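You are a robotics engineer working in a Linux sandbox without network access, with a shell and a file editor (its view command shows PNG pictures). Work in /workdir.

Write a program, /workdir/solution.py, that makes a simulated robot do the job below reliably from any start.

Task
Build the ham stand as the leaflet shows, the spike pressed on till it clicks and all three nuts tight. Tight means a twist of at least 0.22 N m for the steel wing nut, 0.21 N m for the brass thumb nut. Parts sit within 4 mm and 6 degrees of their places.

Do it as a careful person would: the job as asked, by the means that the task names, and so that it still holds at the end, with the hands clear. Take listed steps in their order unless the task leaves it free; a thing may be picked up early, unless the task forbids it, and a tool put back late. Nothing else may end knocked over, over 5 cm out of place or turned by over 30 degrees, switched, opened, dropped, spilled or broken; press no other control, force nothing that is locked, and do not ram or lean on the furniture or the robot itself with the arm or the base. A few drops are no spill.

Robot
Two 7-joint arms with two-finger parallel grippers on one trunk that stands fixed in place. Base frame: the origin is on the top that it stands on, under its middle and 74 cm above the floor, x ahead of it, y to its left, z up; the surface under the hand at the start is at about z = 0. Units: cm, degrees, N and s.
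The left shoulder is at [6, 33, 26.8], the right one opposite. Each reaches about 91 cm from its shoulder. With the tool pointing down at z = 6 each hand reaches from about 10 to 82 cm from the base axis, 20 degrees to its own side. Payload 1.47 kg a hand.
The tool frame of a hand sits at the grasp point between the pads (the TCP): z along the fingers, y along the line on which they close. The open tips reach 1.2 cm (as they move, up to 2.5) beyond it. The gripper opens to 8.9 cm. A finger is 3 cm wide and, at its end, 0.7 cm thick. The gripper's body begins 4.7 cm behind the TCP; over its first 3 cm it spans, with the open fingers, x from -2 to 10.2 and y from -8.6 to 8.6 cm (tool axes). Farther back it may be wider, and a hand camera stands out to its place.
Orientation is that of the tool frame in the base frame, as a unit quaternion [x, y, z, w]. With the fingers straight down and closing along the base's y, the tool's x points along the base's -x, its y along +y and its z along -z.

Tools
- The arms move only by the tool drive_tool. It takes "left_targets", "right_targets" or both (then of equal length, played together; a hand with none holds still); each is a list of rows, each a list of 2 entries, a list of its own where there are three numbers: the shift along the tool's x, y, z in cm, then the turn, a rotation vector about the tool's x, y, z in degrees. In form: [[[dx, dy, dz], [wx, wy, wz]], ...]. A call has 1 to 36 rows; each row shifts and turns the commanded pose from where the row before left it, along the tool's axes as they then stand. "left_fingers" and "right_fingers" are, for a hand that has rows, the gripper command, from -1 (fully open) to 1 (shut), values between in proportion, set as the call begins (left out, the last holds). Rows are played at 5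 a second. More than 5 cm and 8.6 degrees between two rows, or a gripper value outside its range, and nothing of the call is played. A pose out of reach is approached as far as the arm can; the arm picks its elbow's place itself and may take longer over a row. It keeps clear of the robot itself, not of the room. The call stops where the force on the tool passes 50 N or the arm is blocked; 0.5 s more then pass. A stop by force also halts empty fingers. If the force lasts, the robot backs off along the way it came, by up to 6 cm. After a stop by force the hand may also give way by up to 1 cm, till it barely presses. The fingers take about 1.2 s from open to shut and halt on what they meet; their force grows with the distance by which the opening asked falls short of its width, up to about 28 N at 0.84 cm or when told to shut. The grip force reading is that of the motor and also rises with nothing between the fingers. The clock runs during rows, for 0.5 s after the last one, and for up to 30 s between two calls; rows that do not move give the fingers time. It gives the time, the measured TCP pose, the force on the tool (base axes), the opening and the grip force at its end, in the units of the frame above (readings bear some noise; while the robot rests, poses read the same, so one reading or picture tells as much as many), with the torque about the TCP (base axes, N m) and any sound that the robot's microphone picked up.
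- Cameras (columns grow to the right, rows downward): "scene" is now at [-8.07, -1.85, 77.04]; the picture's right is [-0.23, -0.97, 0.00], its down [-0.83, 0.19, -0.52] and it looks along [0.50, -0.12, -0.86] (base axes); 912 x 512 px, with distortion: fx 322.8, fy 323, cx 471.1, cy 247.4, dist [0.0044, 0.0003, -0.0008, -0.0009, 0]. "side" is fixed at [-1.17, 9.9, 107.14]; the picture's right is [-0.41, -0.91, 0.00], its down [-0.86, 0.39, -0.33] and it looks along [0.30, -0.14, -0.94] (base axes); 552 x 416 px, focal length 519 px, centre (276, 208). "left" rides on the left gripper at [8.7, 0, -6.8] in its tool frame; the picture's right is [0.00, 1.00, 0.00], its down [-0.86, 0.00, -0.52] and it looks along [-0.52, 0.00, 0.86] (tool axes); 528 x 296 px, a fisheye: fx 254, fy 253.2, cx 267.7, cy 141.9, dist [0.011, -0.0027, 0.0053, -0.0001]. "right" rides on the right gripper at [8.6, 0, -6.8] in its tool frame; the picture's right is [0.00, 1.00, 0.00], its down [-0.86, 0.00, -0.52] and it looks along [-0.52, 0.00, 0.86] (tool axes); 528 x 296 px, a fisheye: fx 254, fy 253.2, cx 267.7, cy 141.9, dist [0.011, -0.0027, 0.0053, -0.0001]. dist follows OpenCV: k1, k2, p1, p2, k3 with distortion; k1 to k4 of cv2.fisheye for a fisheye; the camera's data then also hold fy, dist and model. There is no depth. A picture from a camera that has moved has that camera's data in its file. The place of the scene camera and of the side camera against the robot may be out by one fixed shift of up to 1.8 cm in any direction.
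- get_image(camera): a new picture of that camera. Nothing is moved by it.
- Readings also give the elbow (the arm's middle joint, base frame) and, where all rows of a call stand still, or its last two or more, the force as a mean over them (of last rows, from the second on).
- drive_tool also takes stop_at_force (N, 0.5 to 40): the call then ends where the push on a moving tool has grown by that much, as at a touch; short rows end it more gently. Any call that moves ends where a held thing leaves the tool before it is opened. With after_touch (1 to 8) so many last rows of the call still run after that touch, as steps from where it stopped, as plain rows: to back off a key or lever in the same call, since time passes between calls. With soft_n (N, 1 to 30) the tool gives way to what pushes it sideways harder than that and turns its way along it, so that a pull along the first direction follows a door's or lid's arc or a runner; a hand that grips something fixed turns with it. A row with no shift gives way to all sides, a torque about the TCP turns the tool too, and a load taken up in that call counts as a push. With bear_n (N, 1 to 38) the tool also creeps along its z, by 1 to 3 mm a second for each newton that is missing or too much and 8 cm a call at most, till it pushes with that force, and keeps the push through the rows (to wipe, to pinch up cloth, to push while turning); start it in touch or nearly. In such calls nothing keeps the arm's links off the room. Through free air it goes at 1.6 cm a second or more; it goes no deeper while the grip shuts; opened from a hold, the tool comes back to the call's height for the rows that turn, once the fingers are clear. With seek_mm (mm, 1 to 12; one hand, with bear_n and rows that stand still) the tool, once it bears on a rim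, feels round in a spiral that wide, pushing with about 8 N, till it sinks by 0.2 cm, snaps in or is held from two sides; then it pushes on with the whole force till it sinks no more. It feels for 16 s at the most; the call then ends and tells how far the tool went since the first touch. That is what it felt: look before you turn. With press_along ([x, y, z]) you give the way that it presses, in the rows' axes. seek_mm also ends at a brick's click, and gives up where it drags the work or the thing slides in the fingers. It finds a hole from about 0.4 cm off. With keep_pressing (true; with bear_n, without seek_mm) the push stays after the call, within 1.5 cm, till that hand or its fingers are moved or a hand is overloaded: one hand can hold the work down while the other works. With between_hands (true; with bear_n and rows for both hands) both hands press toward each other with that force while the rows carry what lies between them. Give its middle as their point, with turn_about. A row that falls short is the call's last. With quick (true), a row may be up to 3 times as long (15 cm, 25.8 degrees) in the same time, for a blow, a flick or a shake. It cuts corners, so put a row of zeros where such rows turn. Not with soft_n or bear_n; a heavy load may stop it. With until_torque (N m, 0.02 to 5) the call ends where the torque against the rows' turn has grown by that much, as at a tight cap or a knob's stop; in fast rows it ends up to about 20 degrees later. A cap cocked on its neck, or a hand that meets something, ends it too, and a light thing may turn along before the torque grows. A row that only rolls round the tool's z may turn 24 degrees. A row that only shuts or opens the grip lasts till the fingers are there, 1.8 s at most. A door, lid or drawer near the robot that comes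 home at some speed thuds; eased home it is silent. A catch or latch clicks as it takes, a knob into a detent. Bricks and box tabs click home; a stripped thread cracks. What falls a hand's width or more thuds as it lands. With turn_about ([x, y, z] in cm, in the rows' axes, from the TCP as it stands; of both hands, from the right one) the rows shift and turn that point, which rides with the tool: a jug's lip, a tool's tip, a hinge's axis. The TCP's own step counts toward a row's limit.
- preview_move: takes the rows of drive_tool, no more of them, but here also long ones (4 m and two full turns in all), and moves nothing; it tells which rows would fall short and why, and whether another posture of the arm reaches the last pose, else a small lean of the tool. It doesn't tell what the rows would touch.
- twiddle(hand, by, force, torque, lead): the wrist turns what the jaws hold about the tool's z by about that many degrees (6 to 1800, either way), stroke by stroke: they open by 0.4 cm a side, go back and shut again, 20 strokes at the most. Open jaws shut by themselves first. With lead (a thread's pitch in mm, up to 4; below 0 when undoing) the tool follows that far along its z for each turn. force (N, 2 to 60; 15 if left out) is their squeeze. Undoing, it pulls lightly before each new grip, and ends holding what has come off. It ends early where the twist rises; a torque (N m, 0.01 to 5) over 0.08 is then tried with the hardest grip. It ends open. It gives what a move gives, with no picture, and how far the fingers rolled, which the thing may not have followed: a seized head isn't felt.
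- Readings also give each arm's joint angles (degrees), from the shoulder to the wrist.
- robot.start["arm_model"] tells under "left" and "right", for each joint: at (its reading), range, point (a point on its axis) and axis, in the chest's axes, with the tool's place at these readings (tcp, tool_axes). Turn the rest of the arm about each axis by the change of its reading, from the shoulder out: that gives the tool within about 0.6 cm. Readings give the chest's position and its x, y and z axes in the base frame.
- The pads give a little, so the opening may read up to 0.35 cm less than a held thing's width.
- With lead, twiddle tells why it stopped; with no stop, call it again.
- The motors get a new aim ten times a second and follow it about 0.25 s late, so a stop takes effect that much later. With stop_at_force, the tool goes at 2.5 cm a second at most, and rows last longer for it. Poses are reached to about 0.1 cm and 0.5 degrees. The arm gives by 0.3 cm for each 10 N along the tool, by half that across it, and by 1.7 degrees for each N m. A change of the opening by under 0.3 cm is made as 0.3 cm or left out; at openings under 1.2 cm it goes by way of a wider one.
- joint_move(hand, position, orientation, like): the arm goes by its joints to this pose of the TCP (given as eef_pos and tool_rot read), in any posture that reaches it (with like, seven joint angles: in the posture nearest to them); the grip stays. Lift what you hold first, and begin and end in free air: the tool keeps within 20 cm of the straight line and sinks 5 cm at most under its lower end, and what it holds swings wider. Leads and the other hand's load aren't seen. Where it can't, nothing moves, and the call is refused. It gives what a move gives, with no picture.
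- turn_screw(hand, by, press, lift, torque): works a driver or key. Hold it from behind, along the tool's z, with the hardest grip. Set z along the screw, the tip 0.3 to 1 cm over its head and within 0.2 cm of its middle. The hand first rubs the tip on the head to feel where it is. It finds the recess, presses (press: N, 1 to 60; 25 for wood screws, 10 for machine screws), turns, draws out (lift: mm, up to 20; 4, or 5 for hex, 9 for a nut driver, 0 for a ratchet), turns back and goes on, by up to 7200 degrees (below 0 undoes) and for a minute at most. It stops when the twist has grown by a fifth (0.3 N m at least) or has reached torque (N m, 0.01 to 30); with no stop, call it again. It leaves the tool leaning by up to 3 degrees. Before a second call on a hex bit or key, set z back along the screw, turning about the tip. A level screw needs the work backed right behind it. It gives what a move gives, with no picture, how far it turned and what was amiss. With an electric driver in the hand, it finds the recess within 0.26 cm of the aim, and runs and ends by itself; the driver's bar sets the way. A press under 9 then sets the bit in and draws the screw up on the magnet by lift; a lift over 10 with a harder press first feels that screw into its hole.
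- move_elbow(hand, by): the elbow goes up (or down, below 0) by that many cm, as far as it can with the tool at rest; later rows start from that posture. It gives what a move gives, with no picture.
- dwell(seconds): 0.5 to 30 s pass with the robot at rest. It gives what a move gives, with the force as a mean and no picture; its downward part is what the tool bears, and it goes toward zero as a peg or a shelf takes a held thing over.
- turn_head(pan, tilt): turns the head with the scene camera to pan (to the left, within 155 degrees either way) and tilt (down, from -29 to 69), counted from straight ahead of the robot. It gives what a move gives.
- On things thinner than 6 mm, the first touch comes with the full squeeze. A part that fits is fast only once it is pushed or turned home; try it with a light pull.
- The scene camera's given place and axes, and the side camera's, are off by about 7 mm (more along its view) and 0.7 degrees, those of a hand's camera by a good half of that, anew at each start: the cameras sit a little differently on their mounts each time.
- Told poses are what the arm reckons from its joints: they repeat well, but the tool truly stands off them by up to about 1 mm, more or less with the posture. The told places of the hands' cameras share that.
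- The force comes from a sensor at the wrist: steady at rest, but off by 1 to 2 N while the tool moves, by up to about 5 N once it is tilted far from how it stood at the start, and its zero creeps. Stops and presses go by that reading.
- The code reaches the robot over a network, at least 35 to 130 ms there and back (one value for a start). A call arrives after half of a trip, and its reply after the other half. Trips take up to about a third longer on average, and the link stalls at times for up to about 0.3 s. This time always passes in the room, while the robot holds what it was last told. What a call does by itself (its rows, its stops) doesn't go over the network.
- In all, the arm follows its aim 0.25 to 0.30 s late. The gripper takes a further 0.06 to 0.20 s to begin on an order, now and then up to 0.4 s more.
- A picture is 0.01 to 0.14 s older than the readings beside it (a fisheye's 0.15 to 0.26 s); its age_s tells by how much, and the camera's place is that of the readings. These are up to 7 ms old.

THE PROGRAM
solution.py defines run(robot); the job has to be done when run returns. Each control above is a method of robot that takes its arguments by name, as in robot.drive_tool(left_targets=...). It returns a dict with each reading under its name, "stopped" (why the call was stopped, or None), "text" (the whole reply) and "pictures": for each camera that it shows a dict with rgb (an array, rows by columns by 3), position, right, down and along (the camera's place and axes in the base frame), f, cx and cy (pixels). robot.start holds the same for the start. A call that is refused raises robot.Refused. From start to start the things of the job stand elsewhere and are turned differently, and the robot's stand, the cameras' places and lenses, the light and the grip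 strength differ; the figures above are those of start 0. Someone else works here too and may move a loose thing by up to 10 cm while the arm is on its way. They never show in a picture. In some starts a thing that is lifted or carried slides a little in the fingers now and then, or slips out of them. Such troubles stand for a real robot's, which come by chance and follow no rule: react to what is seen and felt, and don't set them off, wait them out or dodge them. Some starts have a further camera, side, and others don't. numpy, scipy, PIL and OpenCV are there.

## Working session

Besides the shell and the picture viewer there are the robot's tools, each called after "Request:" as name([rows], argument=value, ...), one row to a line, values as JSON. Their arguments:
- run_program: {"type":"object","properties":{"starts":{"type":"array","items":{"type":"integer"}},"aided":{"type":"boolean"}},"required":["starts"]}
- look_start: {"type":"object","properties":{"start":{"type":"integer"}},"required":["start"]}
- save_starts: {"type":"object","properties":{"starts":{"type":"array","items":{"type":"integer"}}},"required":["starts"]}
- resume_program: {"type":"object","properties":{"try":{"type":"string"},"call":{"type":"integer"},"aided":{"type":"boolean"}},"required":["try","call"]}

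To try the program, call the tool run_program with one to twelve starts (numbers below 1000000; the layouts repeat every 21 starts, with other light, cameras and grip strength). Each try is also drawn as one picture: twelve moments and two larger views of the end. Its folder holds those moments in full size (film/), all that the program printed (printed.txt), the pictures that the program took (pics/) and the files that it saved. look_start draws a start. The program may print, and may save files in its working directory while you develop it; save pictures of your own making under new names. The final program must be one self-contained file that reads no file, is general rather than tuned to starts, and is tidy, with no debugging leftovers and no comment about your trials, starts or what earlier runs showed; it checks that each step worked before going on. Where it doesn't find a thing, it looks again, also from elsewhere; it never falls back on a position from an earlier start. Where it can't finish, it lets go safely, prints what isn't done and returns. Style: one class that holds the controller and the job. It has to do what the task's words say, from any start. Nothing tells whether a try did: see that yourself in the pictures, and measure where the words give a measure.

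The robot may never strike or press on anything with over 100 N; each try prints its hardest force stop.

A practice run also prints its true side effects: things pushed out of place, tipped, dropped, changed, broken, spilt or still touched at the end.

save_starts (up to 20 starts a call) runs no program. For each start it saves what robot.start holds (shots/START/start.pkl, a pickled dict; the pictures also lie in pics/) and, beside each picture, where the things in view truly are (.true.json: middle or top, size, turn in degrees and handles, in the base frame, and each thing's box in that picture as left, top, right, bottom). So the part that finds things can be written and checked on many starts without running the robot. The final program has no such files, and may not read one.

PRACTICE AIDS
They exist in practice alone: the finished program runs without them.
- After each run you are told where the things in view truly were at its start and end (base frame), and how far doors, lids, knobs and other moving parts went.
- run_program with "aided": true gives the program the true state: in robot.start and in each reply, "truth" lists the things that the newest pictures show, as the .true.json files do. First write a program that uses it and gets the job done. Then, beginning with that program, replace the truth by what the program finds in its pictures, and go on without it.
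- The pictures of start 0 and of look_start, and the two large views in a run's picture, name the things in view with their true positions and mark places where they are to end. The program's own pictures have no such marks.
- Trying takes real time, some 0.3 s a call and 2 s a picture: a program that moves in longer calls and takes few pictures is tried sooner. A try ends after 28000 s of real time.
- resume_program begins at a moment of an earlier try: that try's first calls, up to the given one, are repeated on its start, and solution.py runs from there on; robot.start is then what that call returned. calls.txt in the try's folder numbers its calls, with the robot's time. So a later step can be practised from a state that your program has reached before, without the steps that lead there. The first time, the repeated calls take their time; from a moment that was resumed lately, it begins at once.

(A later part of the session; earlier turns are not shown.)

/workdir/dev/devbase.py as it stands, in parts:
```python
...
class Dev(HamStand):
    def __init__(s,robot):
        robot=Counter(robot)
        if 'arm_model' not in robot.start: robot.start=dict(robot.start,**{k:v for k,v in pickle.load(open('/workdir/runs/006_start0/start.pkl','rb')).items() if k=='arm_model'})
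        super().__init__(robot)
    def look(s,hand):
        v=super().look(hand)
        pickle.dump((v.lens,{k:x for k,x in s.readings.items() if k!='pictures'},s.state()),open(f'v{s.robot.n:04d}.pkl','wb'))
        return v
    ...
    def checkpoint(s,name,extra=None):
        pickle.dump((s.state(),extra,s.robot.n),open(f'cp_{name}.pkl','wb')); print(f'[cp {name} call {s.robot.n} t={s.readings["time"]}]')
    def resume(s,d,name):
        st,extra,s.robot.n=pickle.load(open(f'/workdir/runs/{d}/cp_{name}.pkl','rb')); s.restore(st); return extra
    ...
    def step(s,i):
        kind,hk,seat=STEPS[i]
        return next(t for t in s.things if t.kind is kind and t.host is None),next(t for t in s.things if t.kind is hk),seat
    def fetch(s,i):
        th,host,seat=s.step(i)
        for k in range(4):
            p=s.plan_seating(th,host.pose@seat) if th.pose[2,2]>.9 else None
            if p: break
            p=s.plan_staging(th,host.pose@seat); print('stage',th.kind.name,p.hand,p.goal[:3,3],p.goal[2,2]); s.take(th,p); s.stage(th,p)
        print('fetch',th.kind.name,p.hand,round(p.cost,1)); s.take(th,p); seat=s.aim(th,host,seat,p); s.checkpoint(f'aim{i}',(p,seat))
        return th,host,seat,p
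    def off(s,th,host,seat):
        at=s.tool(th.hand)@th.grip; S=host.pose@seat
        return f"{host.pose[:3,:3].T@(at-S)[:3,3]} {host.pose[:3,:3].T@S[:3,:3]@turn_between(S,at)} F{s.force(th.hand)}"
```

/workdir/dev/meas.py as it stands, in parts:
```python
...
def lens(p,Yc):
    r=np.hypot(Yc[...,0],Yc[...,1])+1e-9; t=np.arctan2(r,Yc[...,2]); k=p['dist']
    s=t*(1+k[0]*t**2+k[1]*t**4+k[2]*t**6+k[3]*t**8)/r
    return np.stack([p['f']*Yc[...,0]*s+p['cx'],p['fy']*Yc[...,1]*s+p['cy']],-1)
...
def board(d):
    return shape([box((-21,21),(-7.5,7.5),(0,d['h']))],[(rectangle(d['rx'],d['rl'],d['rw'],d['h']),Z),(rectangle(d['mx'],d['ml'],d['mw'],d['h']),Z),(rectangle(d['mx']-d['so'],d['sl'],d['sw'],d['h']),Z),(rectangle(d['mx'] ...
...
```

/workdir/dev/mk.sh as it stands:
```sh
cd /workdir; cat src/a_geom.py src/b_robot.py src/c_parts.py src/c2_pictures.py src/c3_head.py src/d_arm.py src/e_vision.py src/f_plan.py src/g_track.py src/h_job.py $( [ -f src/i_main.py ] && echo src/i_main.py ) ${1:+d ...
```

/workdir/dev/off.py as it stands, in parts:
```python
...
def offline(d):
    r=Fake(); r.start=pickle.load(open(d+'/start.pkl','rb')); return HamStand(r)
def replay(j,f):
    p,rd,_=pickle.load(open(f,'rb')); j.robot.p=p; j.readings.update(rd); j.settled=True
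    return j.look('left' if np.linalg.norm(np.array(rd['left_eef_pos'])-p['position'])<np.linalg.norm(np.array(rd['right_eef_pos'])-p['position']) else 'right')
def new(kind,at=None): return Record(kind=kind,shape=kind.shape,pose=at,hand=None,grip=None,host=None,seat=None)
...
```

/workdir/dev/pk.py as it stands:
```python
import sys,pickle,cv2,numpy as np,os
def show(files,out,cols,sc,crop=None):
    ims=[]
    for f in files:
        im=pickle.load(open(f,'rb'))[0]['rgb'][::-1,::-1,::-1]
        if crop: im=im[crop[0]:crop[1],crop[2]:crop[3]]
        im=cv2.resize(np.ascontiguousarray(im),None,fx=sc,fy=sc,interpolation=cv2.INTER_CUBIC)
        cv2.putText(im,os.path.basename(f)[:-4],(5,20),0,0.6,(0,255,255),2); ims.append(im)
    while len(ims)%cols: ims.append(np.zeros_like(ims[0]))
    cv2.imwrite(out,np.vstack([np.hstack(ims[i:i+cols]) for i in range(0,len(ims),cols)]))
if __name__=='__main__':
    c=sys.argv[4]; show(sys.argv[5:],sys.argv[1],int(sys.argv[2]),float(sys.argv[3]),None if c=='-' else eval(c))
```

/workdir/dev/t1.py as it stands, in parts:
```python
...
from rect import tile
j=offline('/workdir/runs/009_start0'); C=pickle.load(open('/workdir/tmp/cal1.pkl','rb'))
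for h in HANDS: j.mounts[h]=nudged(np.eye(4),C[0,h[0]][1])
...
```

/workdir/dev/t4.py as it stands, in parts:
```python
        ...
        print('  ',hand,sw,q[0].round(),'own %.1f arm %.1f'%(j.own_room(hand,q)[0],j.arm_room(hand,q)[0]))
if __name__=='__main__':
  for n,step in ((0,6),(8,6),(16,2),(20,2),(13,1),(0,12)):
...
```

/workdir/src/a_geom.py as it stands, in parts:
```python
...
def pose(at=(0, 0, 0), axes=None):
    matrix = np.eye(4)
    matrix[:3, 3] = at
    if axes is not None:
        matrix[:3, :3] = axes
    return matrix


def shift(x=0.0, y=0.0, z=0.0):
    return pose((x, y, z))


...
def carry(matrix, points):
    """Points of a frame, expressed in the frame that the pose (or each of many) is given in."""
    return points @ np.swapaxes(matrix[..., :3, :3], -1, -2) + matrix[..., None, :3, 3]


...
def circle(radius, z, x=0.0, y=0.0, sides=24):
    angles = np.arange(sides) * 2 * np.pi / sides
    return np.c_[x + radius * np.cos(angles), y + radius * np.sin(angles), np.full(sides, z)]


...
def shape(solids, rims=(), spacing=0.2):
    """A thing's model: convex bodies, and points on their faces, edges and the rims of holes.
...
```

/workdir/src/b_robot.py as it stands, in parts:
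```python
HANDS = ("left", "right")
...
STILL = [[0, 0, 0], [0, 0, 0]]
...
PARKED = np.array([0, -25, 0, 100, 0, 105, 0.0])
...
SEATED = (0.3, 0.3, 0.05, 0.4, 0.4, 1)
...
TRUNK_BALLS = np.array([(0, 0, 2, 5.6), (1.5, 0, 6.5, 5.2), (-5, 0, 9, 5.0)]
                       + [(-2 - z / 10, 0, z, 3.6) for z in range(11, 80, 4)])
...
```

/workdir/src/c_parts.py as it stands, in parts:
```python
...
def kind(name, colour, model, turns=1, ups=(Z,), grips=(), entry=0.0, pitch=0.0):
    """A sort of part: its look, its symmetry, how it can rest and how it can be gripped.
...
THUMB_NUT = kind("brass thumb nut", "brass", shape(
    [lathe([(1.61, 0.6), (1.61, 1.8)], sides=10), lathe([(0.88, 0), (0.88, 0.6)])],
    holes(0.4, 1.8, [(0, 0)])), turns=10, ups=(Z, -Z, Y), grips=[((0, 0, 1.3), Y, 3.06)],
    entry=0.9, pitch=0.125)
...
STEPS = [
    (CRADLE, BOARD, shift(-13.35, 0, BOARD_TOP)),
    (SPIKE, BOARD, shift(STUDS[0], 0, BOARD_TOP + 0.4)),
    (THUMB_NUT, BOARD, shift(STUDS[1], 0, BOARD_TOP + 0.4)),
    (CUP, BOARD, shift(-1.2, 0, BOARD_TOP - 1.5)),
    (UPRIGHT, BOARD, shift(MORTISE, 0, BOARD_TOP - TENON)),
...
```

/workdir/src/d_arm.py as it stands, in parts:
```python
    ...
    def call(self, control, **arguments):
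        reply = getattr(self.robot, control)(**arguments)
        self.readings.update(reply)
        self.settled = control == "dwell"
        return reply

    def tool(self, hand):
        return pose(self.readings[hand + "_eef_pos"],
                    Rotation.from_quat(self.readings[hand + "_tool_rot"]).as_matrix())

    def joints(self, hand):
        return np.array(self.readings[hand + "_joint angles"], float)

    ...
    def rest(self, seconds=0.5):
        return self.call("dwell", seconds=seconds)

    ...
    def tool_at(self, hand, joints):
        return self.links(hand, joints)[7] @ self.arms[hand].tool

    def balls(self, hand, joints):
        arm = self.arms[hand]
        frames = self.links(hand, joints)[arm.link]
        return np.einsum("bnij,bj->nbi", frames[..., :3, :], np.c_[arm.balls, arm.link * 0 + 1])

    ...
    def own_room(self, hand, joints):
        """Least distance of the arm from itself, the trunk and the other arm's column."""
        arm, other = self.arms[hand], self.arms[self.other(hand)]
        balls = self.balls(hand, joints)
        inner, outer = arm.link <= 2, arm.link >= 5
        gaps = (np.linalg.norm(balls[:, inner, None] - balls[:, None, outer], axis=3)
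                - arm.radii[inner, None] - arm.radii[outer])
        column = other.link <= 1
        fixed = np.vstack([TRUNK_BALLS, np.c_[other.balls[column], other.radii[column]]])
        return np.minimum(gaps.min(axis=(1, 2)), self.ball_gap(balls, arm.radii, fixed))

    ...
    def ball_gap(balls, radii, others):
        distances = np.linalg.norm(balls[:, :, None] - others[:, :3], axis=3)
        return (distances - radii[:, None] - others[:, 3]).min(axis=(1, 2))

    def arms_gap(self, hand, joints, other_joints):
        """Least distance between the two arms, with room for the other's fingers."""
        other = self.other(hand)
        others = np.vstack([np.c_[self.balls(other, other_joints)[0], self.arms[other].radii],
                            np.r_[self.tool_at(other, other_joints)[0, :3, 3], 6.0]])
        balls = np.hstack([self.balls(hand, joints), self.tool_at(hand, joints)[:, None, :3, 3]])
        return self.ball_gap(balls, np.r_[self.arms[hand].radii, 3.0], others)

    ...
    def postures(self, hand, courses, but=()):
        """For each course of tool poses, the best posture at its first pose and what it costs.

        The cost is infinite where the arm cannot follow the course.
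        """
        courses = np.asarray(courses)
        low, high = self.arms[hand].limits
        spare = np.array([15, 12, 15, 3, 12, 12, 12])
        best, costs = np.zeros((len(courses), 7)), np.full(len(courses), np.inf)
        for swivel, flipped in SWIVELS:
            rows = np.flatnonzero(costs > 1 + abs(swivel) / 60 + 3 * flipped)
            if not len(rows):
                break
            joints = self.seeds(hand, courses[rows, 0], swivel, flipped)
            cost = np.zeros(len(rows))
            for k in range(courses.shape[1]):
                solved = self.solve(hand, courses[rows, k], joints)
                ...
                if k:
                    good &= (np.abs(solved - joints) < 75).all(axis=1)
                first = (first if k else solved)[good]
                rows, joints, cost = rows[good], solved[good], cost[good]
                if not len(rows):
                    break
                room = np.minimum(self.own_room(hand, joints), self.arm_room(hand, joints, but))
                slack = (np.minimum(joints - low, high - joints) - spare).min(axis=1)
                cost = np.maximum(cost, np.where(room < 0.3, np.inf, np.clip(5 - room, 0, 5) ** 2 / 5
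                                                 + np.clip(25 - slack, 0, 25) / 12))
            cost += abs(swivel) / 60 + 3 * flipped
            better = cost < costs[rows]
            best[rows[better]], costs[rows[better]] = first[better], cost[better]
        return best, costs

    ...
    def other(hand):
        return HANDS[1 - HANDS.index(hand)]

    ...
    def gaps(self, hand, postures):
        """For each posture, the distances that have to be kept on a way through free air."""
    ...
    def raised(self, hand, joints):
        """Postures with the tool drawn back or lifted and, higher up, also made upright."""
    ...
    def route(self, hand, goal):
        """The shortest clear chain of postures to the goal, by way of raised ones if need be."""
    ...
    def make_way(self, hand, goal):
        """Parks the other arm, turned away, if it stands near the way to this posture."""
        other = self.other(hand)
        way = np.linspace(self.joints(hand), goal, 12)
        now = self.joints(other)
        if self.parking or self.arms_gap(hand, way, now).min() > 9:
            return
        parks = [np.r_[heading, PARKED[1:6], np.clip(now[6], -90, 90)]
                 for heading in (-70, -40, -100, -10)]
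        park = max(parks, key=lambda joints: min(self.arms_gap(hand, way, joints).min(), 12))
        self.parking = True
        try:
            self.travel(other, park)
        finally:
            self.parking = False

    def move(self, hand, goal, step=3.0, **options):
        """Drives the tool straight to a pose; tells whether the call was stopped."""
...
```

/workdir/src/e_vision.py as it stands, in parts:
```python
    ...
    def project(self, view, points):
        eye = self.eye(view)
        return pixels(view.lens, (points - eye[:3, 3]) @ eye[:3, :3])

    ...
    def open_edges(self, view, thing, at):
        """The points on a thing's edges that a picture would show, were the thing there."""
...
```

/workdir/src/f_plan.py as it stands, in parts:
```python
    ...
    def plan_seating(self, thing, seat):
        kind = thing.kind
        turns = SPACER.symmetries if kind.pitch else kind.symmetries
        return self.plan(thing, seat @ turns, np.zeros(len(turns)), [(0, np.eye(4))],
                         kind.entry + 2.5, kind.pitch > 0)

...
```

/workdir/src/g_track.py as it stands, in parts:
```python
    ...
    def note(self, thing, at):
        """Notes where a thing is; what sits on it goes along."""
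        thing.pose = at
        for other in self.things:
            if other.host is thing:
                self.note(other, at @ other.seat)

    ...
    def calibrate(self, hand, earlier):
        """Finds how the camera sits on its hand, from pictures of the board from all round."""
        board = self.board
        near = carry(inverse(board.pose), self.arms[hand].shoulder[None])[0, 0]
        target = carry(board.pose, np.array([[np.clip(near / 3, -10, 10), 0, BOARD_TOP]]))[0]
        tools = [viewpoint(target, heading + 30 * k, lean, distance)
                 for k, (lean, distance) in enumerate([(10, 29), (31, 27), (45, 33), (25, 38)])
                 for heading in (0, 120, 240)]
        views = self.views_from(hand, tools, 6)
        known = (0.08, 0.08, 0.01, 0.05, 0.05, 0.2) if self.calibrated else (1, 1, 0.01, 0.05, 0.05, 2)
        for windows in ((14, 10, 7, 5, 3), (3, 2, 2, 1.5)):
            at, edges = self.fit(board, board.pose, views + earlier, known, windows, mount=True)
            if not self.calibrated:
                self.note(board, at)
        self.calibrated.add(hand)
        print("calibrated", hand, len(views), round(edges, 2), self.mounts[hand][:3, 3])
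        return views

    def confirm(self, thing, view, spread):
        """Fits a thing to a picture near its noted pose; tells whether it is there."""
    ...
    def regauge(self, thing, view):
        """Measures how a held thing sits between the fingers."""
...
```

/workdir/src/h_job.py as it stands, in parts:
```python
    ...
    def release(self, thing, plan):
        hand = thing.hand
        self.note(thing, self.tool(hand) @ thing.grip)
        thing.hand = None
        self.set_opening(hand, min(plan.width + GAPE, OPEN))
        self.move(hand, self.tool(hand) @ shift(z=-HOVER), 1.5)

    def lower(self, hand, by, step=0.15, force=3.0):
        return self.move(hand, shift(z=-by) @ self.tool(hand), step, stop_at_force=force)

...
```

```bash
cd /workdir/runs/012_start4; ls *.pkl | tr '\n' ' '; sed -n '66,128p' log.txt | grep -v "dwell\|get_image" | cut -c1-260; python3 ../../dev/pk.py ../../tmp/m.png 3 1 - v00{54,64,94}.pkl 2>/dev/null
```

```text
cp_aim0.pkl cp_aim1.pkl cp_cal.pkl cp_done0.pkl cp_done1.pkl v0005.pkl v0008.pkl v0013.pkl v0016.pkl v0019.pkl v0023.pkl v0029.pkl v0032.pkl v0035.pkl v0038.pkl v0041.pkl v0044.pkl v0050.pkl v0053.pkl v0058.pkl v0064.pkl v0067.pkl v0074.pkl v0081.pkl v0084.pkl v0089.pkl v0093.pkl v0099.pkl v0105.pkl v0108.pkl v0113.pkl v0118.pkl v0121.pkl v0128.pkl 68 t=79.0 drive_tool {'right_targets': '2x[[-0.01, -0.0, 0.27], [0.19, 0.11, 0.16]]'} -> [30.03, 17.97, 8.04] [0.1, 0.1, -1.8] [0.01, -0.08, 0.0] 4.99 ["right joints allow a turn about the tool's z of: [320.0, -90.0]"]
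69 t=82.5 drive_tool {'right_targets': '15x[[0.0, 0.0, 0.15], [0.0, 0.0, 0.0]]', 'stop_at_force': 3.0} -> [30.02, 17.92, 6.31] [-0.3, 0.0, -1.6] [0.0, -0.11, 0.01] 4.99 ["right joints allow a turn about the tool's z of: [320.0, -90.0]", "stopped in row 15 (rig
71 t=85.0 drive_tool {'right_targets': '1x[[0, 0, 0], [0, 0, 0]]', 'right_fingers': -0.4758155230596175} -> [30.03, 17.95, 6.34] [0.0, -0.1, 0.1] [0.0, 0.0, 0.0] 6.55 ["right joints allow a turn about the tool's z of: [320.0, -90.0]"]
72 t=86.6 drive_tool {'right_targets': '5x[[0.0, -0.0, -1.4], [0.0, 0.0, 0.0]]'} -> [29.97, 17.95, 13.31] [-0.2, 0.1, -0.3] [-0.02, -0.03, -0.01] 6.55 ["right joints allow a turn about the tool's z of: [320.0, -70.0]"]
75 t=90.1 drive_tool {'left_targets': '1x[[0, 0, 0], [0, 0, 0]]', 'left_fingers': 0.2800899887514061} -> [36.61, 38.37, 47.21] [0.2, 0.0, 0.1] [0.01, 0.02, 0.0] 3.24 ["left joints allow a turn about the tool's z of: [340.0, -130.0]"]
76 t=93.1 joint_move {'hand': 'right', 'position': [53.39, -35.29, 33.01], 'orientation': [0.64, 0.77, -0.01, 0.0], 'like': [-3.55, -0.7, 1.2, 100.9, -0.85, 80.1, -102.05]} -> [53.46, -35.14, 32.99] [0.0, -0.2, 0.0] [0.02, 0.0, 0.0] 6.55 []
77 t=95.2 joint_move {'hand': 'right', 'position': [16.62, -62.18, 47.24], 'orientation': [0.98, 0.17, -0.0, -0.0], 'like': [-70.0, -25.0, 0.0, 100.0, 0.0, 105.0, -90.0]} -> [16.6, -62.05, 47.18] [-0.1, 0.2, 0.1] [-0.04, -0.02, 0.0] 6.55 []
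78 t=98.4 joint_move {'hand': 'left', 'position': [36.97, 44.02, 28.42], 'orientation': [0.99, -0.13, 0.01, -0.02], 'like': [-18.95, -31.45, 0.35, 137.07, -1.49, 72.1, -32.69]} -> [37.02, 44.04, 28.39] [0.5, -0.1, -0.1] [0.02, 0.07, -0.01] 3.24 []
79 t=101.6 joint_move {'hand': 'left', 'position': [28.06, 44.82, 9.83], 'orientation': [-0.42, 0.91, 0.02, 0.04], 'like': [-27.0, -37.9, 0.0, 174.04, -3.08, 39.29, -154.68]} -> [28.02, 44.87, 9.76] [0.4, 0.0, 0.4] [0.01, 0.07, 0.0] 3.24 []
82 t=103.9 drive_tool {'left_targets': '2x[[0.0, -0.02, 1.98], [0.19, 0.09, 2.19]]'} -> [28.29, 45.04, 5.84] [0.6, 0.5, 0.9] [-0.08, 0.1, -0.01] 3.24 ["left joints allow a turn about the tool's z of: [60.0, -200.0]"]
85 t=107.1 drive_tool {'left_targets': '7x[[-0.0, 0.02, 0.43], [-0.03, -0.03, -0.5]]', 'stop_at_force': 6} -> [28.4, 45.34, 2.81] [0.8, 0.5, 0.3] [-0.07, 0.11, 0.0] 3.24 ["left joints allow a turn about the tool's z of: [60.0, -180.0]"]
86 t=108.6 drive_tool {'left_targets': '1x[[0, 0, 0], [0, 0, 0]]', 'left_fingers': 1.0} -> [28.42, 45.34, 2.89] [0.4, 0.6, 0.4] [-0.09, 0.06, -0.01] 1.6 ["left joints allow a turn about the tool's z of: [60.0, -180.0]"]
87 t=110.4 drive_tool {'left_targets': '6x[[-0.07, -0.0, -0.83], [0.0, 0.0, 0.0]]'} -> [28.37, 45.31, 7.87] [0.4, 0.3, -0.4] [-0.03, 0.07, -0.01] 1.6 ["left joints allow a turn about the tool's z of: [60.0, -220.0]"]
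90 t=113.3 joint_move {'hand': 'left', 'position': [41.76, 45.18, 9.52], 'orientation': [-0.6, 0.77, -0.15, -0.18], 'like': [-28.46, 8.17, -1.2, 130.71, 23.04, 62.09, -148.64]} -> [41.75, 45.17, 9.56] [0.8, -0.8, -1.3] [0.04, 0.12, -0.05] 1.6 []
91 t=114.9 joint_move {'hand': 'left', 'position': [58.0, 41.2, 7.98], 'orientation': [0.6, -0.6, 0.38, 0.38], 'like': [-30.63, 47.93, 0.0, 86.92, 51.29, 91.68, -142.38]} -> [57.99, 41.2, 7.94] [-0.3, -3.0, -2.6] [-0.11, 0.0, 0.04] 1.6 []
94 t=117.7 drive_tool {'left_targets': '5x[[-0.72, -0.02, 0.35], [0.01, -0.01, -0.05]]'} -> [58.14, 41.18, 3.94] [-0.2, -2.3, -1.9] [-0.08, -0.01, 0.02] 1.6 ["left joints allow a turn about the tool's z of: [90.0, -320.0]"]
95 t=121.5 drive_tool {'left_targets': '15x[[-0.07, -0.0, 0.03], [0.0, 0.0, 0.0]]', 'stop_at_force': 2} -> [58.1, 41.13, 2.98] [-0.2, -2.1, -1.1] [-0.12, 0.0, 0.02] 1.6 ["left joints allow a turn about the tool's z of: [90.0, -320.0]", "stopped in row 15 (left
96 t=122.7 drive_tool {'left_targets': '1x[[0, 0, 0], [0, 0, 0]]', 'left_fingers': 0.2800899887514061} -> [58.1, 41.13, 2.97] [-0.2, -2.0, -1.7] [-0.11, 0.0, 0.03] 3.19 ["left joints allow a turn about the tool's z of: [90.0, -320.0]"]
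97 t=124.3 drive_tool {'left_targets': '5x[[0.0, 0.0, -1.4], [0.0, 0.0, 0.0]]'} -> [58.05, 47.52, 5.91] [0.0, -2.4, -1.5] [-0.06, 0.01, -0.01] 3.19 ["left joints allow a turn about the tool's z of: [40.0, -320.0]"]
100 t=126.7 drive_tool {'left_targets': '1x[[0, 0, 0], [0, 0, 0]]', 'left_fingers': 0.2800899887514061} -> [58.06, 47.5, 5.9] [-0.1, -2.5, -1.5] [-0.05, 0.0, 0.01] 3.19 ["left joints allow a turn about the tool's z of: [40.0, -320.0]"]
101 t=127.9 joint_move {'hand': 'left', 'position': [58.01, 47.39, 21.83], 'orientation': [0.6, -0.6, 0.38, 0.38], 'like': [-37.8, 42.3, 1.5, 73.9, 48.8, 107.0, -130.5]} -> [58.02, 47.4, 21.85] [-0.2, -2.1, -1.3] [-0.04, -0.01, 0.04] 3.19 []
102 t=131.3 joint_move {'hand': 'left', 'position': [57.01, 43.77, 11.88], 'orientation': [0.92, 0.27, -0.14, 0.23], 'like': [-23.65, 30.82, 1.8, 94.24, 23.91, 76.08, 0.77]} -> [56.97, 43.78, 11.9] [0.7, -1.1, -1.1] [0.05, 0.11, -0.07] 3.19 []
103 t=134.6 joint_move {'hand': 'left', 'position': [58.05, 40.4, 9.85], 'orientation': [0.34, 0.94, -0.0, 0.0], 'like': [-8.1, 19.74, 0.0, 113.99, 0.02, 46.25, 131.65]} -> [58.01, 40.41, 9.82] [0.6, 0.3, -0.3] [-0.02, 0.09, -0.01] 3.19 []
106 t=136.9 drive_tool {'left_targets': '2x[[-0.1, -0.15, 1.99], [-0.01, 0.11, 3.7]]'} -> [58.01, 40.06, 5.91] [0.6, -0.4, 0.8] [0.06, 0.1, 0.0] 3.19 ["left joints allow a turn about the tool's z of: [340.0, -90.0]"]
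109 t=140.1 drive_tool {'left_targets': '7x[[-0.0, 0.01, 0.43], [-0.0, -0.04, 0.89]]', 'stop_at_force': 6} -> [58.09, 40.06, 2.85] [0.9, 0.0, 0.4] [0.02, 0.13, 0.0] 3.19 ["left joints allow a turn about the tool's z of: [330.0, -90.0]"]
110 t=141.5 drive_tool {'left_targets': '1x[[0, 0, 0], [0, 0, 0]]', 'left_fingers': 1.0} -> [58.09, 40.06, 2.84] [0.9, 0.1, 0.3] [0.01, 0.13, 0.0] 1.56 ["left joints allow a turn about the tool's z of: [330.0, -90.0]"]
111 t=143.3 drive_tool {'left_targets': '6x[[-0.0, -0.0, -0.83], [0.0, 0.0, 0.0]]'} -> [58.09, 40.07, 7.86] [0.9, -0.4, -0.3] [0.08, 0.12, 0.01] 1.56 ["left joints allow a turn about the tool's z of: [330.0, -60.0]"]
114 t=148.0 joint_move {'hand': 'left', 'position': [43.75, 23.08, 15.5], 'orientation': [0.97, -0.23, -0.0, 0.0], 'like': [14.9, -9.5, -0.3, 140.05, 0.3, 49.45, -12.4]} -> [43.73, 23.05, 15.55] [0.7, -0.1, 0.1] [0.03, 0.11, 0.0] 1.56 []
115 t=151.3 joint_move {'hand': 'left', 'position': [26.0, 17.9, 14.71], 'orientation': [-0.0, 1.0, -0.0, -0.0], 'like': [37.0, -40.8, 0.0, 165.3, 0.1, 55.5, -142.6]} -> [25.99, 17.89, 14.65] [0.6, -0.2, 0.3] [0.04, 0.08, -0.01] 1.56 []
116 t=152.3 joint_move {'hand': 'left', 'position': [25.99, 17.89, 9.72], 'orientation': [-0.0, 1.0, -0.0, -0.0], 'like': [37.05, -32.95, 0.0, 170.11, 0.14, 42.84, -142.62]} -> [25.97, 17.96, 9.72] [0.4, -0.2, 0.1] [0.04, 0.06, 0.0] 1.56 []
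119 t=154.9 drive_tool {'left_targets': '4x[[-0.0, -0.02, 0.39], [0.06, 0.35, 0.04]]'} -> [25.97, 17.85, 8.19] [0.8, 0.2, 0.1] [-0.02, 0.11, -0.02] 1.56 ["left joints allow a turn about the tool's z of: [80.0, -360.0]"]
122 t=157.1 drive_tool {'left_targets': '2x[[-0.01, -0.01, 0.27], [-0.28, 0.2, 0.06]]'} -> [26.01, 17.83, 7.59] [0.6, -0.3, 0.0] [0.06, 0.08, 0.01] 1.56 ["left joints allow a turn about the tool's z of: [80.0, -360.0]"]
123 t=159.7 drive_tool {'left_targets': '13x[[-0.0, -0.0, 0.14], [0.0, 0.0, 0.0]]', 'stop_at_force': 3.0} -> [25.97, 17.79, 6.51] [0.4, 0.2, 0.3] [-0.01, 0.05, -0.01] 1.56 ["left joints allow a turn about the tool's z of: [80.0, -350.0]", "stopped in row 10 (l
125 t=162.0 drive_tool {'left_targets': '1x[[0, 0, 0], [0, 0, 0]]', 'left_fingers': 0.2800899887514061} -> [25.97, 17.79, 6.5] [0.4, 0.3, 0.1] [-0.02, 0.06, 0.0] 3.17 ["left joints allow a turn about the tool's z of: [80.0, -350.0]"]
126 t=163.7 drive_tool {'left_targets': '5x[[-0.0, -0.0, -1.4], [0.0, 0.0, 0.0]]'} -> [26.2, 17.77, 13.57] [0.7, 0.4, 0.0] [-0.03, 0.12, -0.01] 3.19 ["left joints allow a turn about the tool's z of: [90.0, -360.0]"]
```

```bash
cd /workdir/dev; cat > ov.py <<'E'
# ov.py out cols scale crop(y0,y1,x0,x1 in the turned picture)|- draw(0/1) run n1 n2 ...
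from off import *
def load(d,n):
    p,rd,st=pickle.load(open(f'{d}/v{int(n):04d}.pkl','rb'))
    j=offline('/workdir/runs/006_start0')
    for t,x in zip(j.things,st['things']):
        vars(t).update({k:v for k,v in x.items() if k not in('kind','shape')}); t.host=None if x['host'] is None else j.things[x['host']]
    j.mounts,j.calibrated,j.table,j.arms=st['mounts'],st['calibrated'],st['table'],st['arms']
    j.robot.p=p; j.readings.update(rd); j.settled=True
    return j,j.look(min(HANDS,key=lambda h:np.linalg.norm(np.array(rd[h+'_eef_pos'])-p['position'])))
def draw(j,v,sc,things=None,on=True):
    im=cv2.resize(np.ascontiguousarray(v.lens['rgb'][...,::-1]),None,fx=sc,fy=sc,interpolation=cv2.INTER_CUBIC)
    for t in (things or j.things) if on else ():
        if t.pose is None: continue
        at=j.tool(t.hand)@t.grip if t.hand else t.pose
        c=j.open_edges(v,t,at)
        for u in j.project(v,carry(at,t.shape.points[c])) if len(c) else (): cv2.circle(im,tuple(((u+.5)*sc-.5).round().astype(int)),0 if sc<2.5 else 1,(0,0,255) if t.hand else (0,255,0),-1)
    return np.ascontiguousarray(im[::-1,::-1])
def sheet(ims,cols,out):
    while len(ims)%cols: ims.append(np.zeros_like(ims[0]))
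    cv2.imwrite(out,np.vstack([np.hstack(ims[i:i+cols]) for i in range(0,len(ims),cols)]))
if __name__=='__main__':
    out,cols,sc,crop,on,d=sys.argv[1:7]; sc=float(sc); ims=[]
    d=glob.glob(f'/workdir/runs/{d}*')[0]
    for n in sys.argv[7:]:
        j,v=load(d,n); im=draw(j,v,sc,on=on=='1')
        if crop!='-': y0,y1,x0,x1=[int(a*sc) for a in eval(crop)]; im=np.ascontiguousarray(im[y0:y1,x0:x1])
        cv2.putText(im,n,(5,20),0,0.6,(0,255,255),2); ims.append(im)
    sheet(ims,int(cols),'/workdir/tmp/'+out)
E
python3 ov.py m.png 3 2 0,296,150,380 1 012 67 84 93 108 121 128
```

```text
(no output)
```

View /workdir/tmp/m.png

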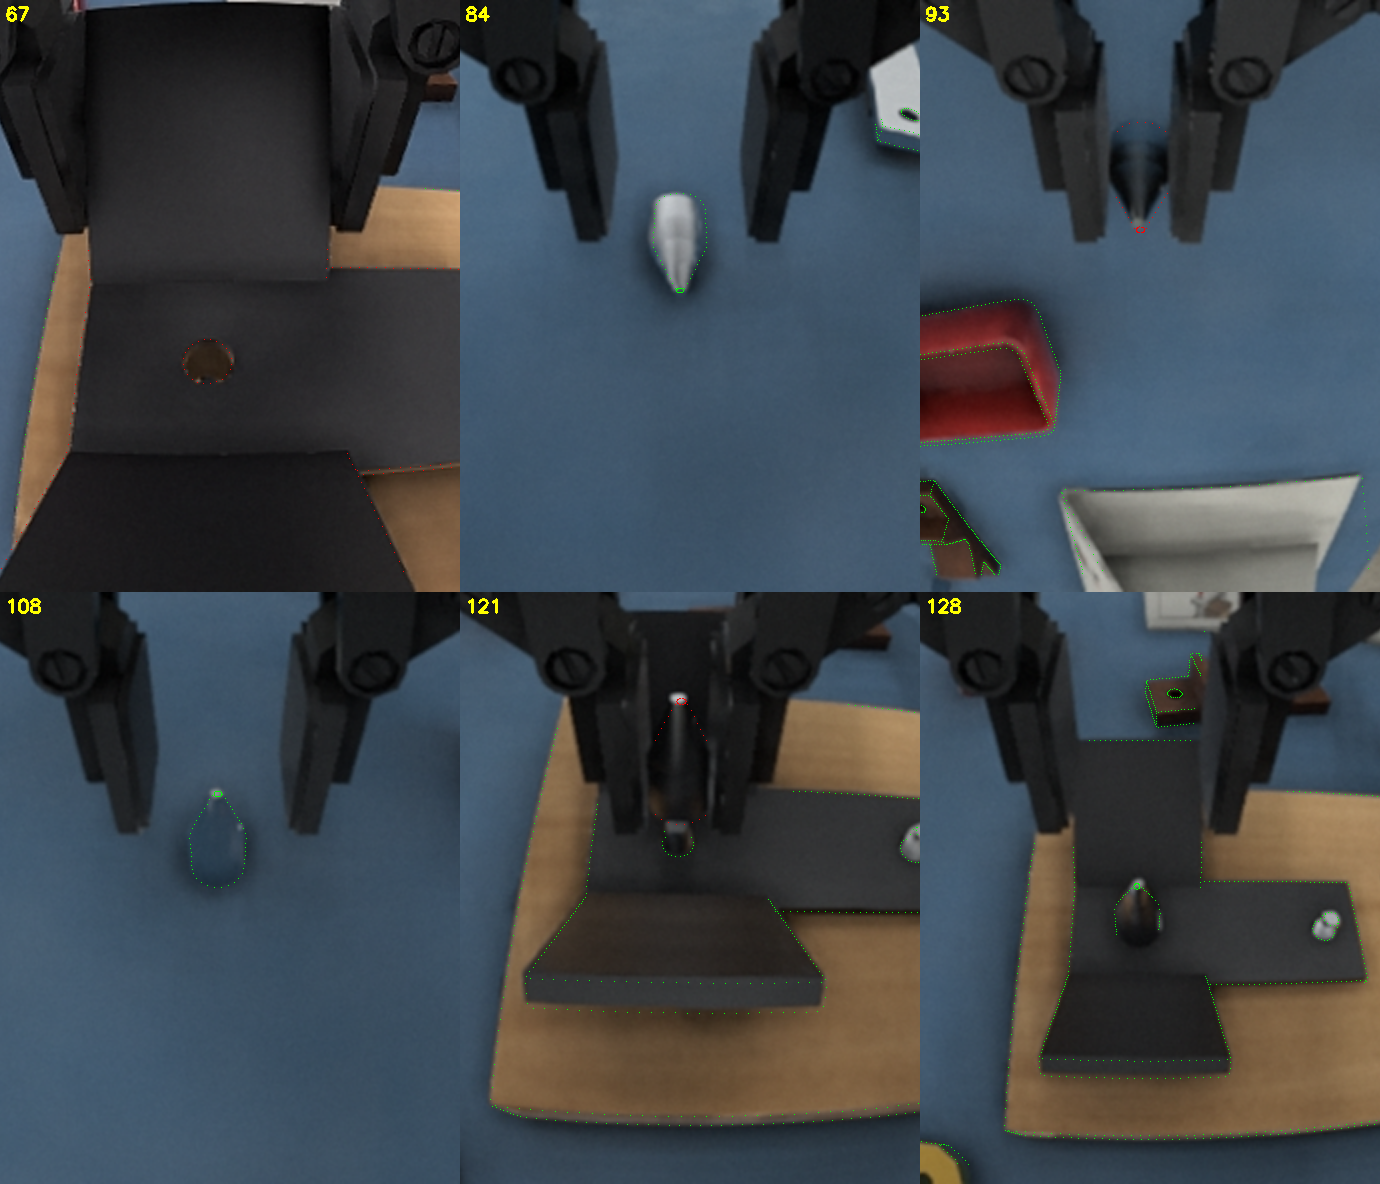

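```bash
cd /workdir; cat > dev/x1.py <<'E'
def run(robot):
    j=Dev(robot); p,seat=j.resume('012_start4','aim1'); th,host,_=j.step(1); h=p.hand
    st=j.lower(h,th.kind.entry+.9); j.rest(); print(' lowered',st,j.off(th,host,seat))
    for f in (8,15,25,35):
        r=j.call('drive_tool',**{h+'_targets':[STILL]*5},bear_n=f); print(f,j.off(th,host,seat),[l for l in r['text'].split('\n') if not l.startswith(('left','right','chest','head','time'))],[k for k in r if not k.startswith(('left','right'))])
    j.regauge(th,j.look(h))
    j.move(h,shift(z=.15)@j.tool(h),.05,stop_at_force=4); j.rest(); print(' pulled',j.off(th,host,seat))
    j.release(th,p); th.host,th.seat=host,seat; j.note(host,host.pose); j.confirm(th,j.look(h),SEATED); j.checkpoint(f'done1')
    th,host,seat,p=j.fetch(2); h=p.hand
    st=j.lower(h,th.kind.entry+.9); j.rest(); print(' lowered',st,j.off(th,host,seat)); j.look(h); j.checkpoint('low2',(p,seat))
    for k in range(3):
        r=j.call('twiddle',hand=h,by=720,lead=1.25,torque=0.3); print(j.off(th,host,seat),[l for l in r['text'].split('\n') if not l.startswith(('left','right','chest','head'))]); j.look(h)
E
bash dev/mk.sh x1.py
```

```text
(no output)
```

Request:
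resume_program(try="012_start4", call=122, aided=true)

```text
start 4: the program crashed; ended at 180 s after 16 calls; force stops 0; side effects: none; picture: runs/013_start4/film.png
truly, at the start (base frame, cm): ham stand board middle [26.0, 1.4, 2.2], turned -90.0 degrees; wooden upright middle [43.5, -28.7, 12.2], turned -5.0 degrees; dark brace middle [28.5, -31.0, 4.6], turned -129.0 degrees; steel spacer middle [48.2, -20.3, 2.2], turned -51.0 degrees; dark brace middle [31.6, -38.6, 4.6], turned -108.0 degrees; steel spacer middle [40.1, 1.1, 2.2], turned -3.0 degrees; hoof saddle middle [44.0, 11.6, 1.5], turned 11.0 degrees; clamp bar middle [44.5, 46.5, 0.8], turned -57.0 degrees; red drip cup middle [49.4, 28.4, 1.7], turned -169.0 degrees; black cradle middle [32.8, 32.0, 2.3], turned 95.0 degrees; steel wing nut middle [40.2, -10.0, 0.9], turned -148.0 degrees; steel wing nut middle [14.4, 1.9, 0.9], turned 59.0 degrees; brass thumb nut middle [16.1, 25.7, 0.9], turned 1.0 degrees; blunt spike middle [28.8, 45.7, 0.8], turned -130.0 degrees; leaflet middle [63.4, -3.1, 13.3], turned -88.0 degrees
truly, at the end (base frame, cm): ham stand board middle [26.0, 1.4, 2.2], turned -90.0 degrees; wooden upright middle [43.5, -28.7, 12.2], turned -5.0 degrees; dark brace middle [28.5, -31.0, 4.6], turned -129.0 degrees; steel spacer middle [48.2, -20.3, 2.2], turned -51.0 degrees; dark brace middle [31.6, -38.6, 4.6], turned -108.0 degrees; steel spacer middle [40.1, 1.1, 2.2], turned -3.0 degrees; hoof saddle middle [44.0, 11.6, 1.5], turned 11.0 degrees; clamp bar middle [44.5, 46.5, 0.8], turned -57.0 degrees; red drip cup middle [49.4, 28.4, 1.7], turned -169.0 degrees; black cradle middle [26.0, 14.6, 5.4], turned -90.0 degrees; steel wing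 nut middle [40.2, -10.0, 0.9], turned -148.0 degrees; steel wing nut middle [14.4, 1.9, 0.9], turned 59.0 degrees; brass thumb nut middle [16.1, 25.7, 0.9], turned 1.0 degrees; blunt spike middle [25.9, 17.9, 5.1], turned 152.0 degrees
 lowered True [0.01 0.   0.23] [0.18 0.36 0.01] F[0.3 0.2 0.4]
8 [-0.    0.02  0.2 ] [0.18 0.36 0.01] F[-2.1  2.2  6.8] [] ['stopped', 'text', 'time', 'chest position', 'chest axes', 'head pan, tilt', 'truth', 'pictures']
15 [-0.03  0.    0.05] [ 0.18  0.36 -0.1 ] F[-5.3  4.9 15.7] ['heard: snap'] ['stopped', 'text', 'time', 'chest position', 'chest axes', 'head pan, tilt', 'heard', 'truth', 'pictures']
25 [-0.03  0.1  -0.22] [ 0.41  0.24 -0.1 ] F[-7.2  9.8 26.9] [] ['stopped', 'text', 'time', 'chest position', 'chest axes', 'head pan, tilt', 'truth', 'pictures']
35 [-0.03  0.1  -0.23] [ 0.41  0.24 -0.1 ] F[-10.8  11.9  35.7] [] ['stopped', 'text', 'time', 'chest position', 'chest axes', 'head pan, tilt', 'truth', 'pictures']
  held spike 0.52 0.00 0.00 [-0.18  0.03 -0.04] [0.05 0.23 0.  ]
 pulled [-0.06  0.27 -0.19] [ 0.3   0.08 -0.21] F[ 3.1  1.7 -0.3]
  confirm spike 0.51 0.00 0.00 [-0.02 -0.01  0.  ] [-0.06  0.05 -0.03]
[cp done1 call 136 t=174.4]
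fetch brass thumb nut right 2.0
Traceback (most recent call last):
  File "solution.py", line 1348, in run
    th,host,seat,p=j.fetch(2); h=p.hand
                   ~~~~~~~^^^
  File "solution.py", line 1335, in fetch
    print('fetch',th.kind.name,p.hand,round(p.cost,1)); s.take(th,p); seat=s.aim(th,host,seat,p); s.checkpoint(f'aim{i}',(p,seat))
                                                        ~~~~~~^^^^^^
  File "solution.py", line 1221, in take
    self.travel(hand, plan.start)
    ~~~~~~~~~~~^^^^^^^^^^^^^^^^^^
  File "solution.py", line 736, in travel
    raise RuntimeError(f"no clear way for the {hand} arm")
RuntimeError: no clear way for the right arm
```

```bash
cd /workdir/dev; tail -3 ../runs/013_start4/log.txt | cut -c1-300; cat > t5.py <<'E'
from ov import *
j,v=load('/workdir/runs/013_start4',136)
th=next(t for t in j.things if t.kind is THUMB_NUT)
p=j.plan_seating(th,j.board.pose@STEPS[2][2]); print(p.hand,p.start,j.joints('right'),j.joints('left'))
way=np.linspace(j.joints('right'),p.start,12)
for hd in (-70,-40,-100,-10,-130,-160):
    park=np.r_[hd,PARKED[1:6],0]; print(hd,j.arms_gap('right',way,park))
j.readings['left_joint angles']=np.r_[-100,PARKED[1:6],0]
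print(j.gaps('right',j.raised('right',p.start)).T)
E
python3 t5.py
```

```text
136 t=None get_image {'camera': 'left'} ->  
137 t=177.7 drive_tool {'right_targets': '1x[[0, 0, 0], [0, 0, 0]]', 'right_fingers': -0.04836895388076479} -> [16.58, -62.18, 47.15] [-0.1, 0.2, 0.0] [-0.04, -0.02, 0.0] 4.63 ["right joints allow a turn about the tool's z of: [320.0, -160.0]"]
138 t=179.8 joint_move {'hand': 'left', 'position': [36.61, 38.39, 47.24], 'orientation': [0.77, -0.64, 0.0, -0.0], 'like': [-10.0, -25.0, 0.0, 100.0, 0.0, 105.0, -90.0]} -> [36.59, 38.38, 47.27] [0.5, 0.0, 0.6] [0.01, 0.09, -0.01] 3.17 []
right [ 80.25  31.94   0.    95.11   0.    52.95 -10.76] [-66.3 -25.3  -2.2 100.3  -1.1 104.9 -88.6] [  39.5  -36.4   -3.4  165.4   -1.1   52.5 -142.4]
-70 [40.35 42.53 42.59 42.39 42.2  42.19 42.36 42.52 33.81 21.32  8.2  -4.51]
-40 [41.4  41.43 41.61 41.25 40.97 40.87 40.96 41.24 34.58 22.03  8.71 -3.79]
-100 [40.15 41.89 42.03 42.21 42.34 42.27 42.32 41.83 34.18 22.01  8.55 -3.21]
-10 [41.68 41.71 41.64 41.13 40.82 40.69 40.74 37.93 26.48 16.44 11.58 -0.54]
-130 [38.84 41.66 42.8  42.92 43.02 43.05 42.97 40.69 33.1  21.99 10.09 -1.29]
-160 [40.72 43.55 44.1  44.28 44.43 44.49 44.46 39.76 32.37 21.81  9.77 -0.18]
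[[ 3.56 21.8  -2.21  3.86  7.82]
 [14.14 21.8   0.14  4.   36.11]
 [ 7.37 21.8   0.91  4.   22.08]
 [14.08 21.8   1.61  4.   50.02]
 [12.4  21.8  -2.04  4.   36.05]]
```

```bash
cd /workdir; python3 - <<'E'
s=open('/workdir/src/d_arm.py').read()
a=s.index("        parks = [np.r_[heading"); b=s.index("        self.parking = True")
s=s[:a]+'''        parks = [np.r_[heading, PARKED[1:6]] for heading in (-70, -40, -100, -10)]
        parks += [np.r_[shoulder, 10, -45 - shoulder, 95, 0, 95] for shoulder in (50, 85, 115)]
        park = max((np.r_[joints, np.clip(now[6], -90, 90)] for joints in parks), key=lambda joints:
                   min(self.arms_gap(hand, way, joints).min(), 12) - np.abs(joints - now).max() / 100)
'''+s[b:]
s=s.replace('''        column = other.link <= 1
        fixed = np.vstack([TRUNK_BALLS, np.c_[other.balls[column], other.radii[column]]])
''','''        column = np.linalg.norm((other.balls - other.shoulder)[:, :2], axis=1) < 1.5
        column |= other.link == 0
        fixed = np.vstack([TRUNK_BALLS, np.c_[other.balls[column], other.radii[column]]])
''')
s=s.replace('''                cost = np.maximum(cost, np.where(room < 0.3, np.inf, np.clip(5 - room, 0, 5) ** 2 / 5
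''','''                crowding = -self.ball_gap(self.balls(hand, joints), self.arms[hand].radii, shoulder)
                cost = np.maximum(cost, np.where(room < 0.3, np.inf, np.clip(5 - room, 0, 5) ** 2 / 5
                                                 + np.clip(crowding, 0, None) / 2
''')
s=s.replace('''        best, costs = np.zeros((len(courses), 7)), np.full''','''        shoulder = np.r_[self.arms[self.other(hand)].shoulder + 5 * Z, 16.0][None]
        best, costs = np.zeros((len(courses), 7)), np.full''')
open('/workdir/src/d_arm.py','w').write(s)
E
cd dev; cat > t5.py <<'E'
from ov import *
j,v=load('/workdir/runs/013_start4',136)
th=next(t for t in j.things if t.kind is THUMB_NUT)
p=j.plan_seating(th,j.board.pose@STEPS[2][2]); print(p.hand,p.cost,p.start,j.joints('right'),j.joints('left'))
way=np.linspace(j.joints(p.hand),p.start,12)
for park in [np.r_[heading, PARKED[1:6]] for heading in (-70, -40, -100, -10)]+[np.r_[shoulder, 10, -45 - shoulder, 95, 0, 95] for shoulder in (50, 85, 115)]:
    q=np.r_[park,0]; print(park,j.arms_gap(p.hand,way,q).min(),j.tool_at(j.other(p.hand),q)[0,:3,3],j.own_room(j.other(p.hand),q))
E
python3 t5.py; cd ..; cat > dev/x1.py <<'E'
def run(robot):
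    j=Dev(robot); j.resume('013_start4','done1')
    th,host,seat,p=j.fetch(2); h=p.hand
    st=j.lower(h,th.kind.entry+.9); j.rest(); print(' lowered',st,j.off(th,host,seat)); j.look(h); j.checkpoint('low2',(p,seat))
    for k in range(3):
        r=j.call('twiddle',hand=h,by=720,lead=1.25,torque=0.3); print(j.off(th,host,seat),[l for l in r['text'].split('\n') if not l.startswith(('left','right','chest','head'))]); j.look(h)
E
bash dev/mk.sh x1.py; tail -3 runs/013_start4/calls.txt
```

```text
right 5.8569255560303475 [ 80.25  31.94   0.    95.11   0.    52.95 -10.76] [-66.3 -25.3  -2.2 100.3  -1.1 104.9 -88.6] [  39.5  -36.4   -3.4  165.4   -1.1   52.5 -142.4]
[-70. -25.   0. 100.   0. 105.] -4.508513227920833 [16.64 62.19 47.24] [18.38]
[-40. -25.   0. 100.   0. 105.] -3.7875459591073373 [29.81 52.97 47.24] [19.28]
[-100.  -25.    0.  100.    0.  105.] -3.2107599518834675 [ 0.62 63.59 47.24] [17.39]
[-10. -25.   0. 100.   0. 105.] -0.5395851602852737 [36.61 38.4  47.24] [18.49]
[ 50  10 -95  95   0  95] 1.8638908253408388 [37.58 62.41 35.73] [19.49]
[  85   10 -130   95    0   95] 2.063742536490741 [36.76 61.7  39.91] [21.65]
[ 115   10 -160   95    0   95] 2.063742536490736 [35.71 61.69 42.14] [21.65]
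136 174.5 s get_image
137 177.7 s drive_tool
138 179.8 s joint_move
```

Request:
resume_program(try="013_start4", call=136, aided=true)

```text
start 4: the program crashed; ended at 181 s after 3 calls; force stops 0; side effects: none; picture: runs/014_start4/film.png
truly, at the start (base frame, cm): ham stand board middle [26.0, 1.4, 2.2], turned -90.0 degrees; wooden upright middle [43.5, -28.7, 12.2], turned -5.0 degrees; dark brace middle [28.5, -31.0, 4.6], turned -129.0 degrees; steel spacer middle [48.2, -20.3, 2.2], turned -51.0 degrees; dark brace middle [31.6, -38.6, 4.6], turned -108.0 degrees; steel spacer middle [40.1, 1.1, 2.2], turned -3.0 degrees; hoof saddle middle [44.0, 11.6, 1.5], turned 11.0 degrees; clamp bar middle [44.5, 46.5, 0.8], turned -57.0 degrees; red drip cup middle [49.4, 28.4, 1.7], turned -169.0 degrees; black cradle middle [32.8, 32.0, 2.3], turned 95.0 degrees; steel wing nut middle [40.2, -10.0, 0.9], turned -148.0 degrees; steel wing nut middle [14.4, 1.9, 0.9], turned 59.0 degrees; brass thumb nut middle [16.1, 25.7, 0.9], turned 1.0 degrees; blunt spike middle [28.8, 45.7, 0.8], turned -130.0 degrees; leaflet middle [63.4, -3.1, 13.3], turned -88.0 degrees
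truly, at the end (base frame, cm): ham stand board middle [26.0, 1.4, 2.2], turned -90.0 degrees; wooden upright middle [43.5, -28.7, 12.2], turned -5.0 degrees; dark brace middle [28.5, -31.0, 4.6], turned -129.0 degrees; steel spacer middle [48.2, -20.3, 2.2], turned -51.0 degrees; dark brace middle [31.6, -38.6, 4.6], turned -108.0 degrees; steel spacer middle [40.1, 1.1, 2.2], turned -3.0 degrees; hoof saddle middle [44.0, 11.6, 1.5], turned 11.0 degrees; clamp bar middle [44.5, 46.5, 0.8], turned -57.0 degrees; red drip cup middle [49.4, 28.4, 1.7], turned -169.0 degrees; black cradle middle [26.0, 14.6, 5.4], turned -90.0 degrees; steel wing nut middle [40.2, -10.0, 0.9], turned -148.0 degrees; steel wing nut middle [14.4, 1.9, 0.9], turned 59.0 degrees; brass thumb nut middle [16.1, 25.7, 0.9], turned 1.0 degrees; blunt spike middle [25.9, 17.9, 5.1], turned 152.0 degrees
fetch brass thumb nut right 5.9
Traceback (most recent call last):
  File "solution.py", line 1347, in run
    th,host,seat,p=j.fetch(2); h=p.hand
                   ~~~~~~~^^^
  File "solution.py", line 1340, in fetch
    print('fetch',th.kind.name,p.hand,round(p.cost,1)); s.take(th,p); seat=s.aim(th,host,seat,p); s.checkpoint(f'aim{i}',(p,seat))
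                                                        ~~~~~~^^^^^^
  File "solution.py", line 1226, in take
    self.travel(hand, plan.start)
    ~~~~~~~~~~~^^^^^^^^^^^^^^^^^^
  File "solution.py", line 740, in travel
    raise RuntimeError(f"no clear way for the {hand} arm")
RuntimeError: no clear way for the right arm
```

```bash
cd /workdir/dev; tail -3 ../runs/014_start4/log.txt | cut -c1-300; cat > t5.py <<'E'
from ov import *
j,v=load('/workdir/runs/013_start4',136)
th=next(t for t in j.things if t.kind is THUMB_NUT)
p=j.plan_seating(th,j.board.pose@STEPS[2][2])
j.readings['left_joint angles']=np.r_[50,10,-95,95,0,95,-90]
R=j.raised('right',p.start); print(np.c_[R,j.tool_at('right',R)[:,:3,3],j.gaps('right',R).T])
high=np.r_[p.start[0]+p.start[2],PARKED[1:6],p.start[6]]; print(high,j.gaps('right',high[None]).T)
print(j.route('right',p.start))
E
python3 t5.py
```

```text
137 t=177.7 drive_tool {'right_targets': '1x[[0, 0, 0], [0, 0, 0]]', 'right_fingers': -0.04836895388076479} -> [16.58, -62.16, 47.16] [-0.1, 0.1, 0.0] [-0.01, -0.01, -0.01] 4.63 ["right joints allow a turn about the tool's z of: [320.0, -160.0]"]
138 t=179.4 joint_move {'hand': 'left', 'position': [40.87, 34.17, 19.54], 'orientation': [-0.54, 0.83, -0.0, -0.16], 'like': [44.75, -13.2, -49.2, 130.2, -0.55, 73.75, -116.2]} -> [40.92, 34.31, 19.61] [1.4, -0.8, -0.5] [0.1, 0.23, -0.06] 3.17 []
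139 t=181.2 joint_move {'hand': 'left', 'position': [37.58, 62.41, 35.73], 'orientation': [0.92, -0.37, -0.11, 0.04], 'like': [50.0, 10.0, -95.0, 95.0, 0.0, 95.0, -90.0]} -> [37.57, 62.42, 35.78] [1.7, -0.1, -0.1] [0.04, 0.22, 0.0] 3.17 []
[[ 80.25  31.94   0.    95.11   0.    52.95 -10.76  16.1   25.7    9.76   3.56  21.8    2.86   3.86   7.82]
 [ 80.3    0.7    0.   114.1    0.    65.2  -10.8   14.03  13.87  24.03   6.49  21.8    4.91   4.    22.08]
 [ 80.3   17.8    0.    42.8    0.   119.4  -10.8   14.03  13.91  51.97  10.68  21.8    3.75   4.    50.02]]
[ 80.25 -25.     0.   100.     0.   105.   -10.76] [[10.79 21.8  18.43  4.   45.29]]
None
```

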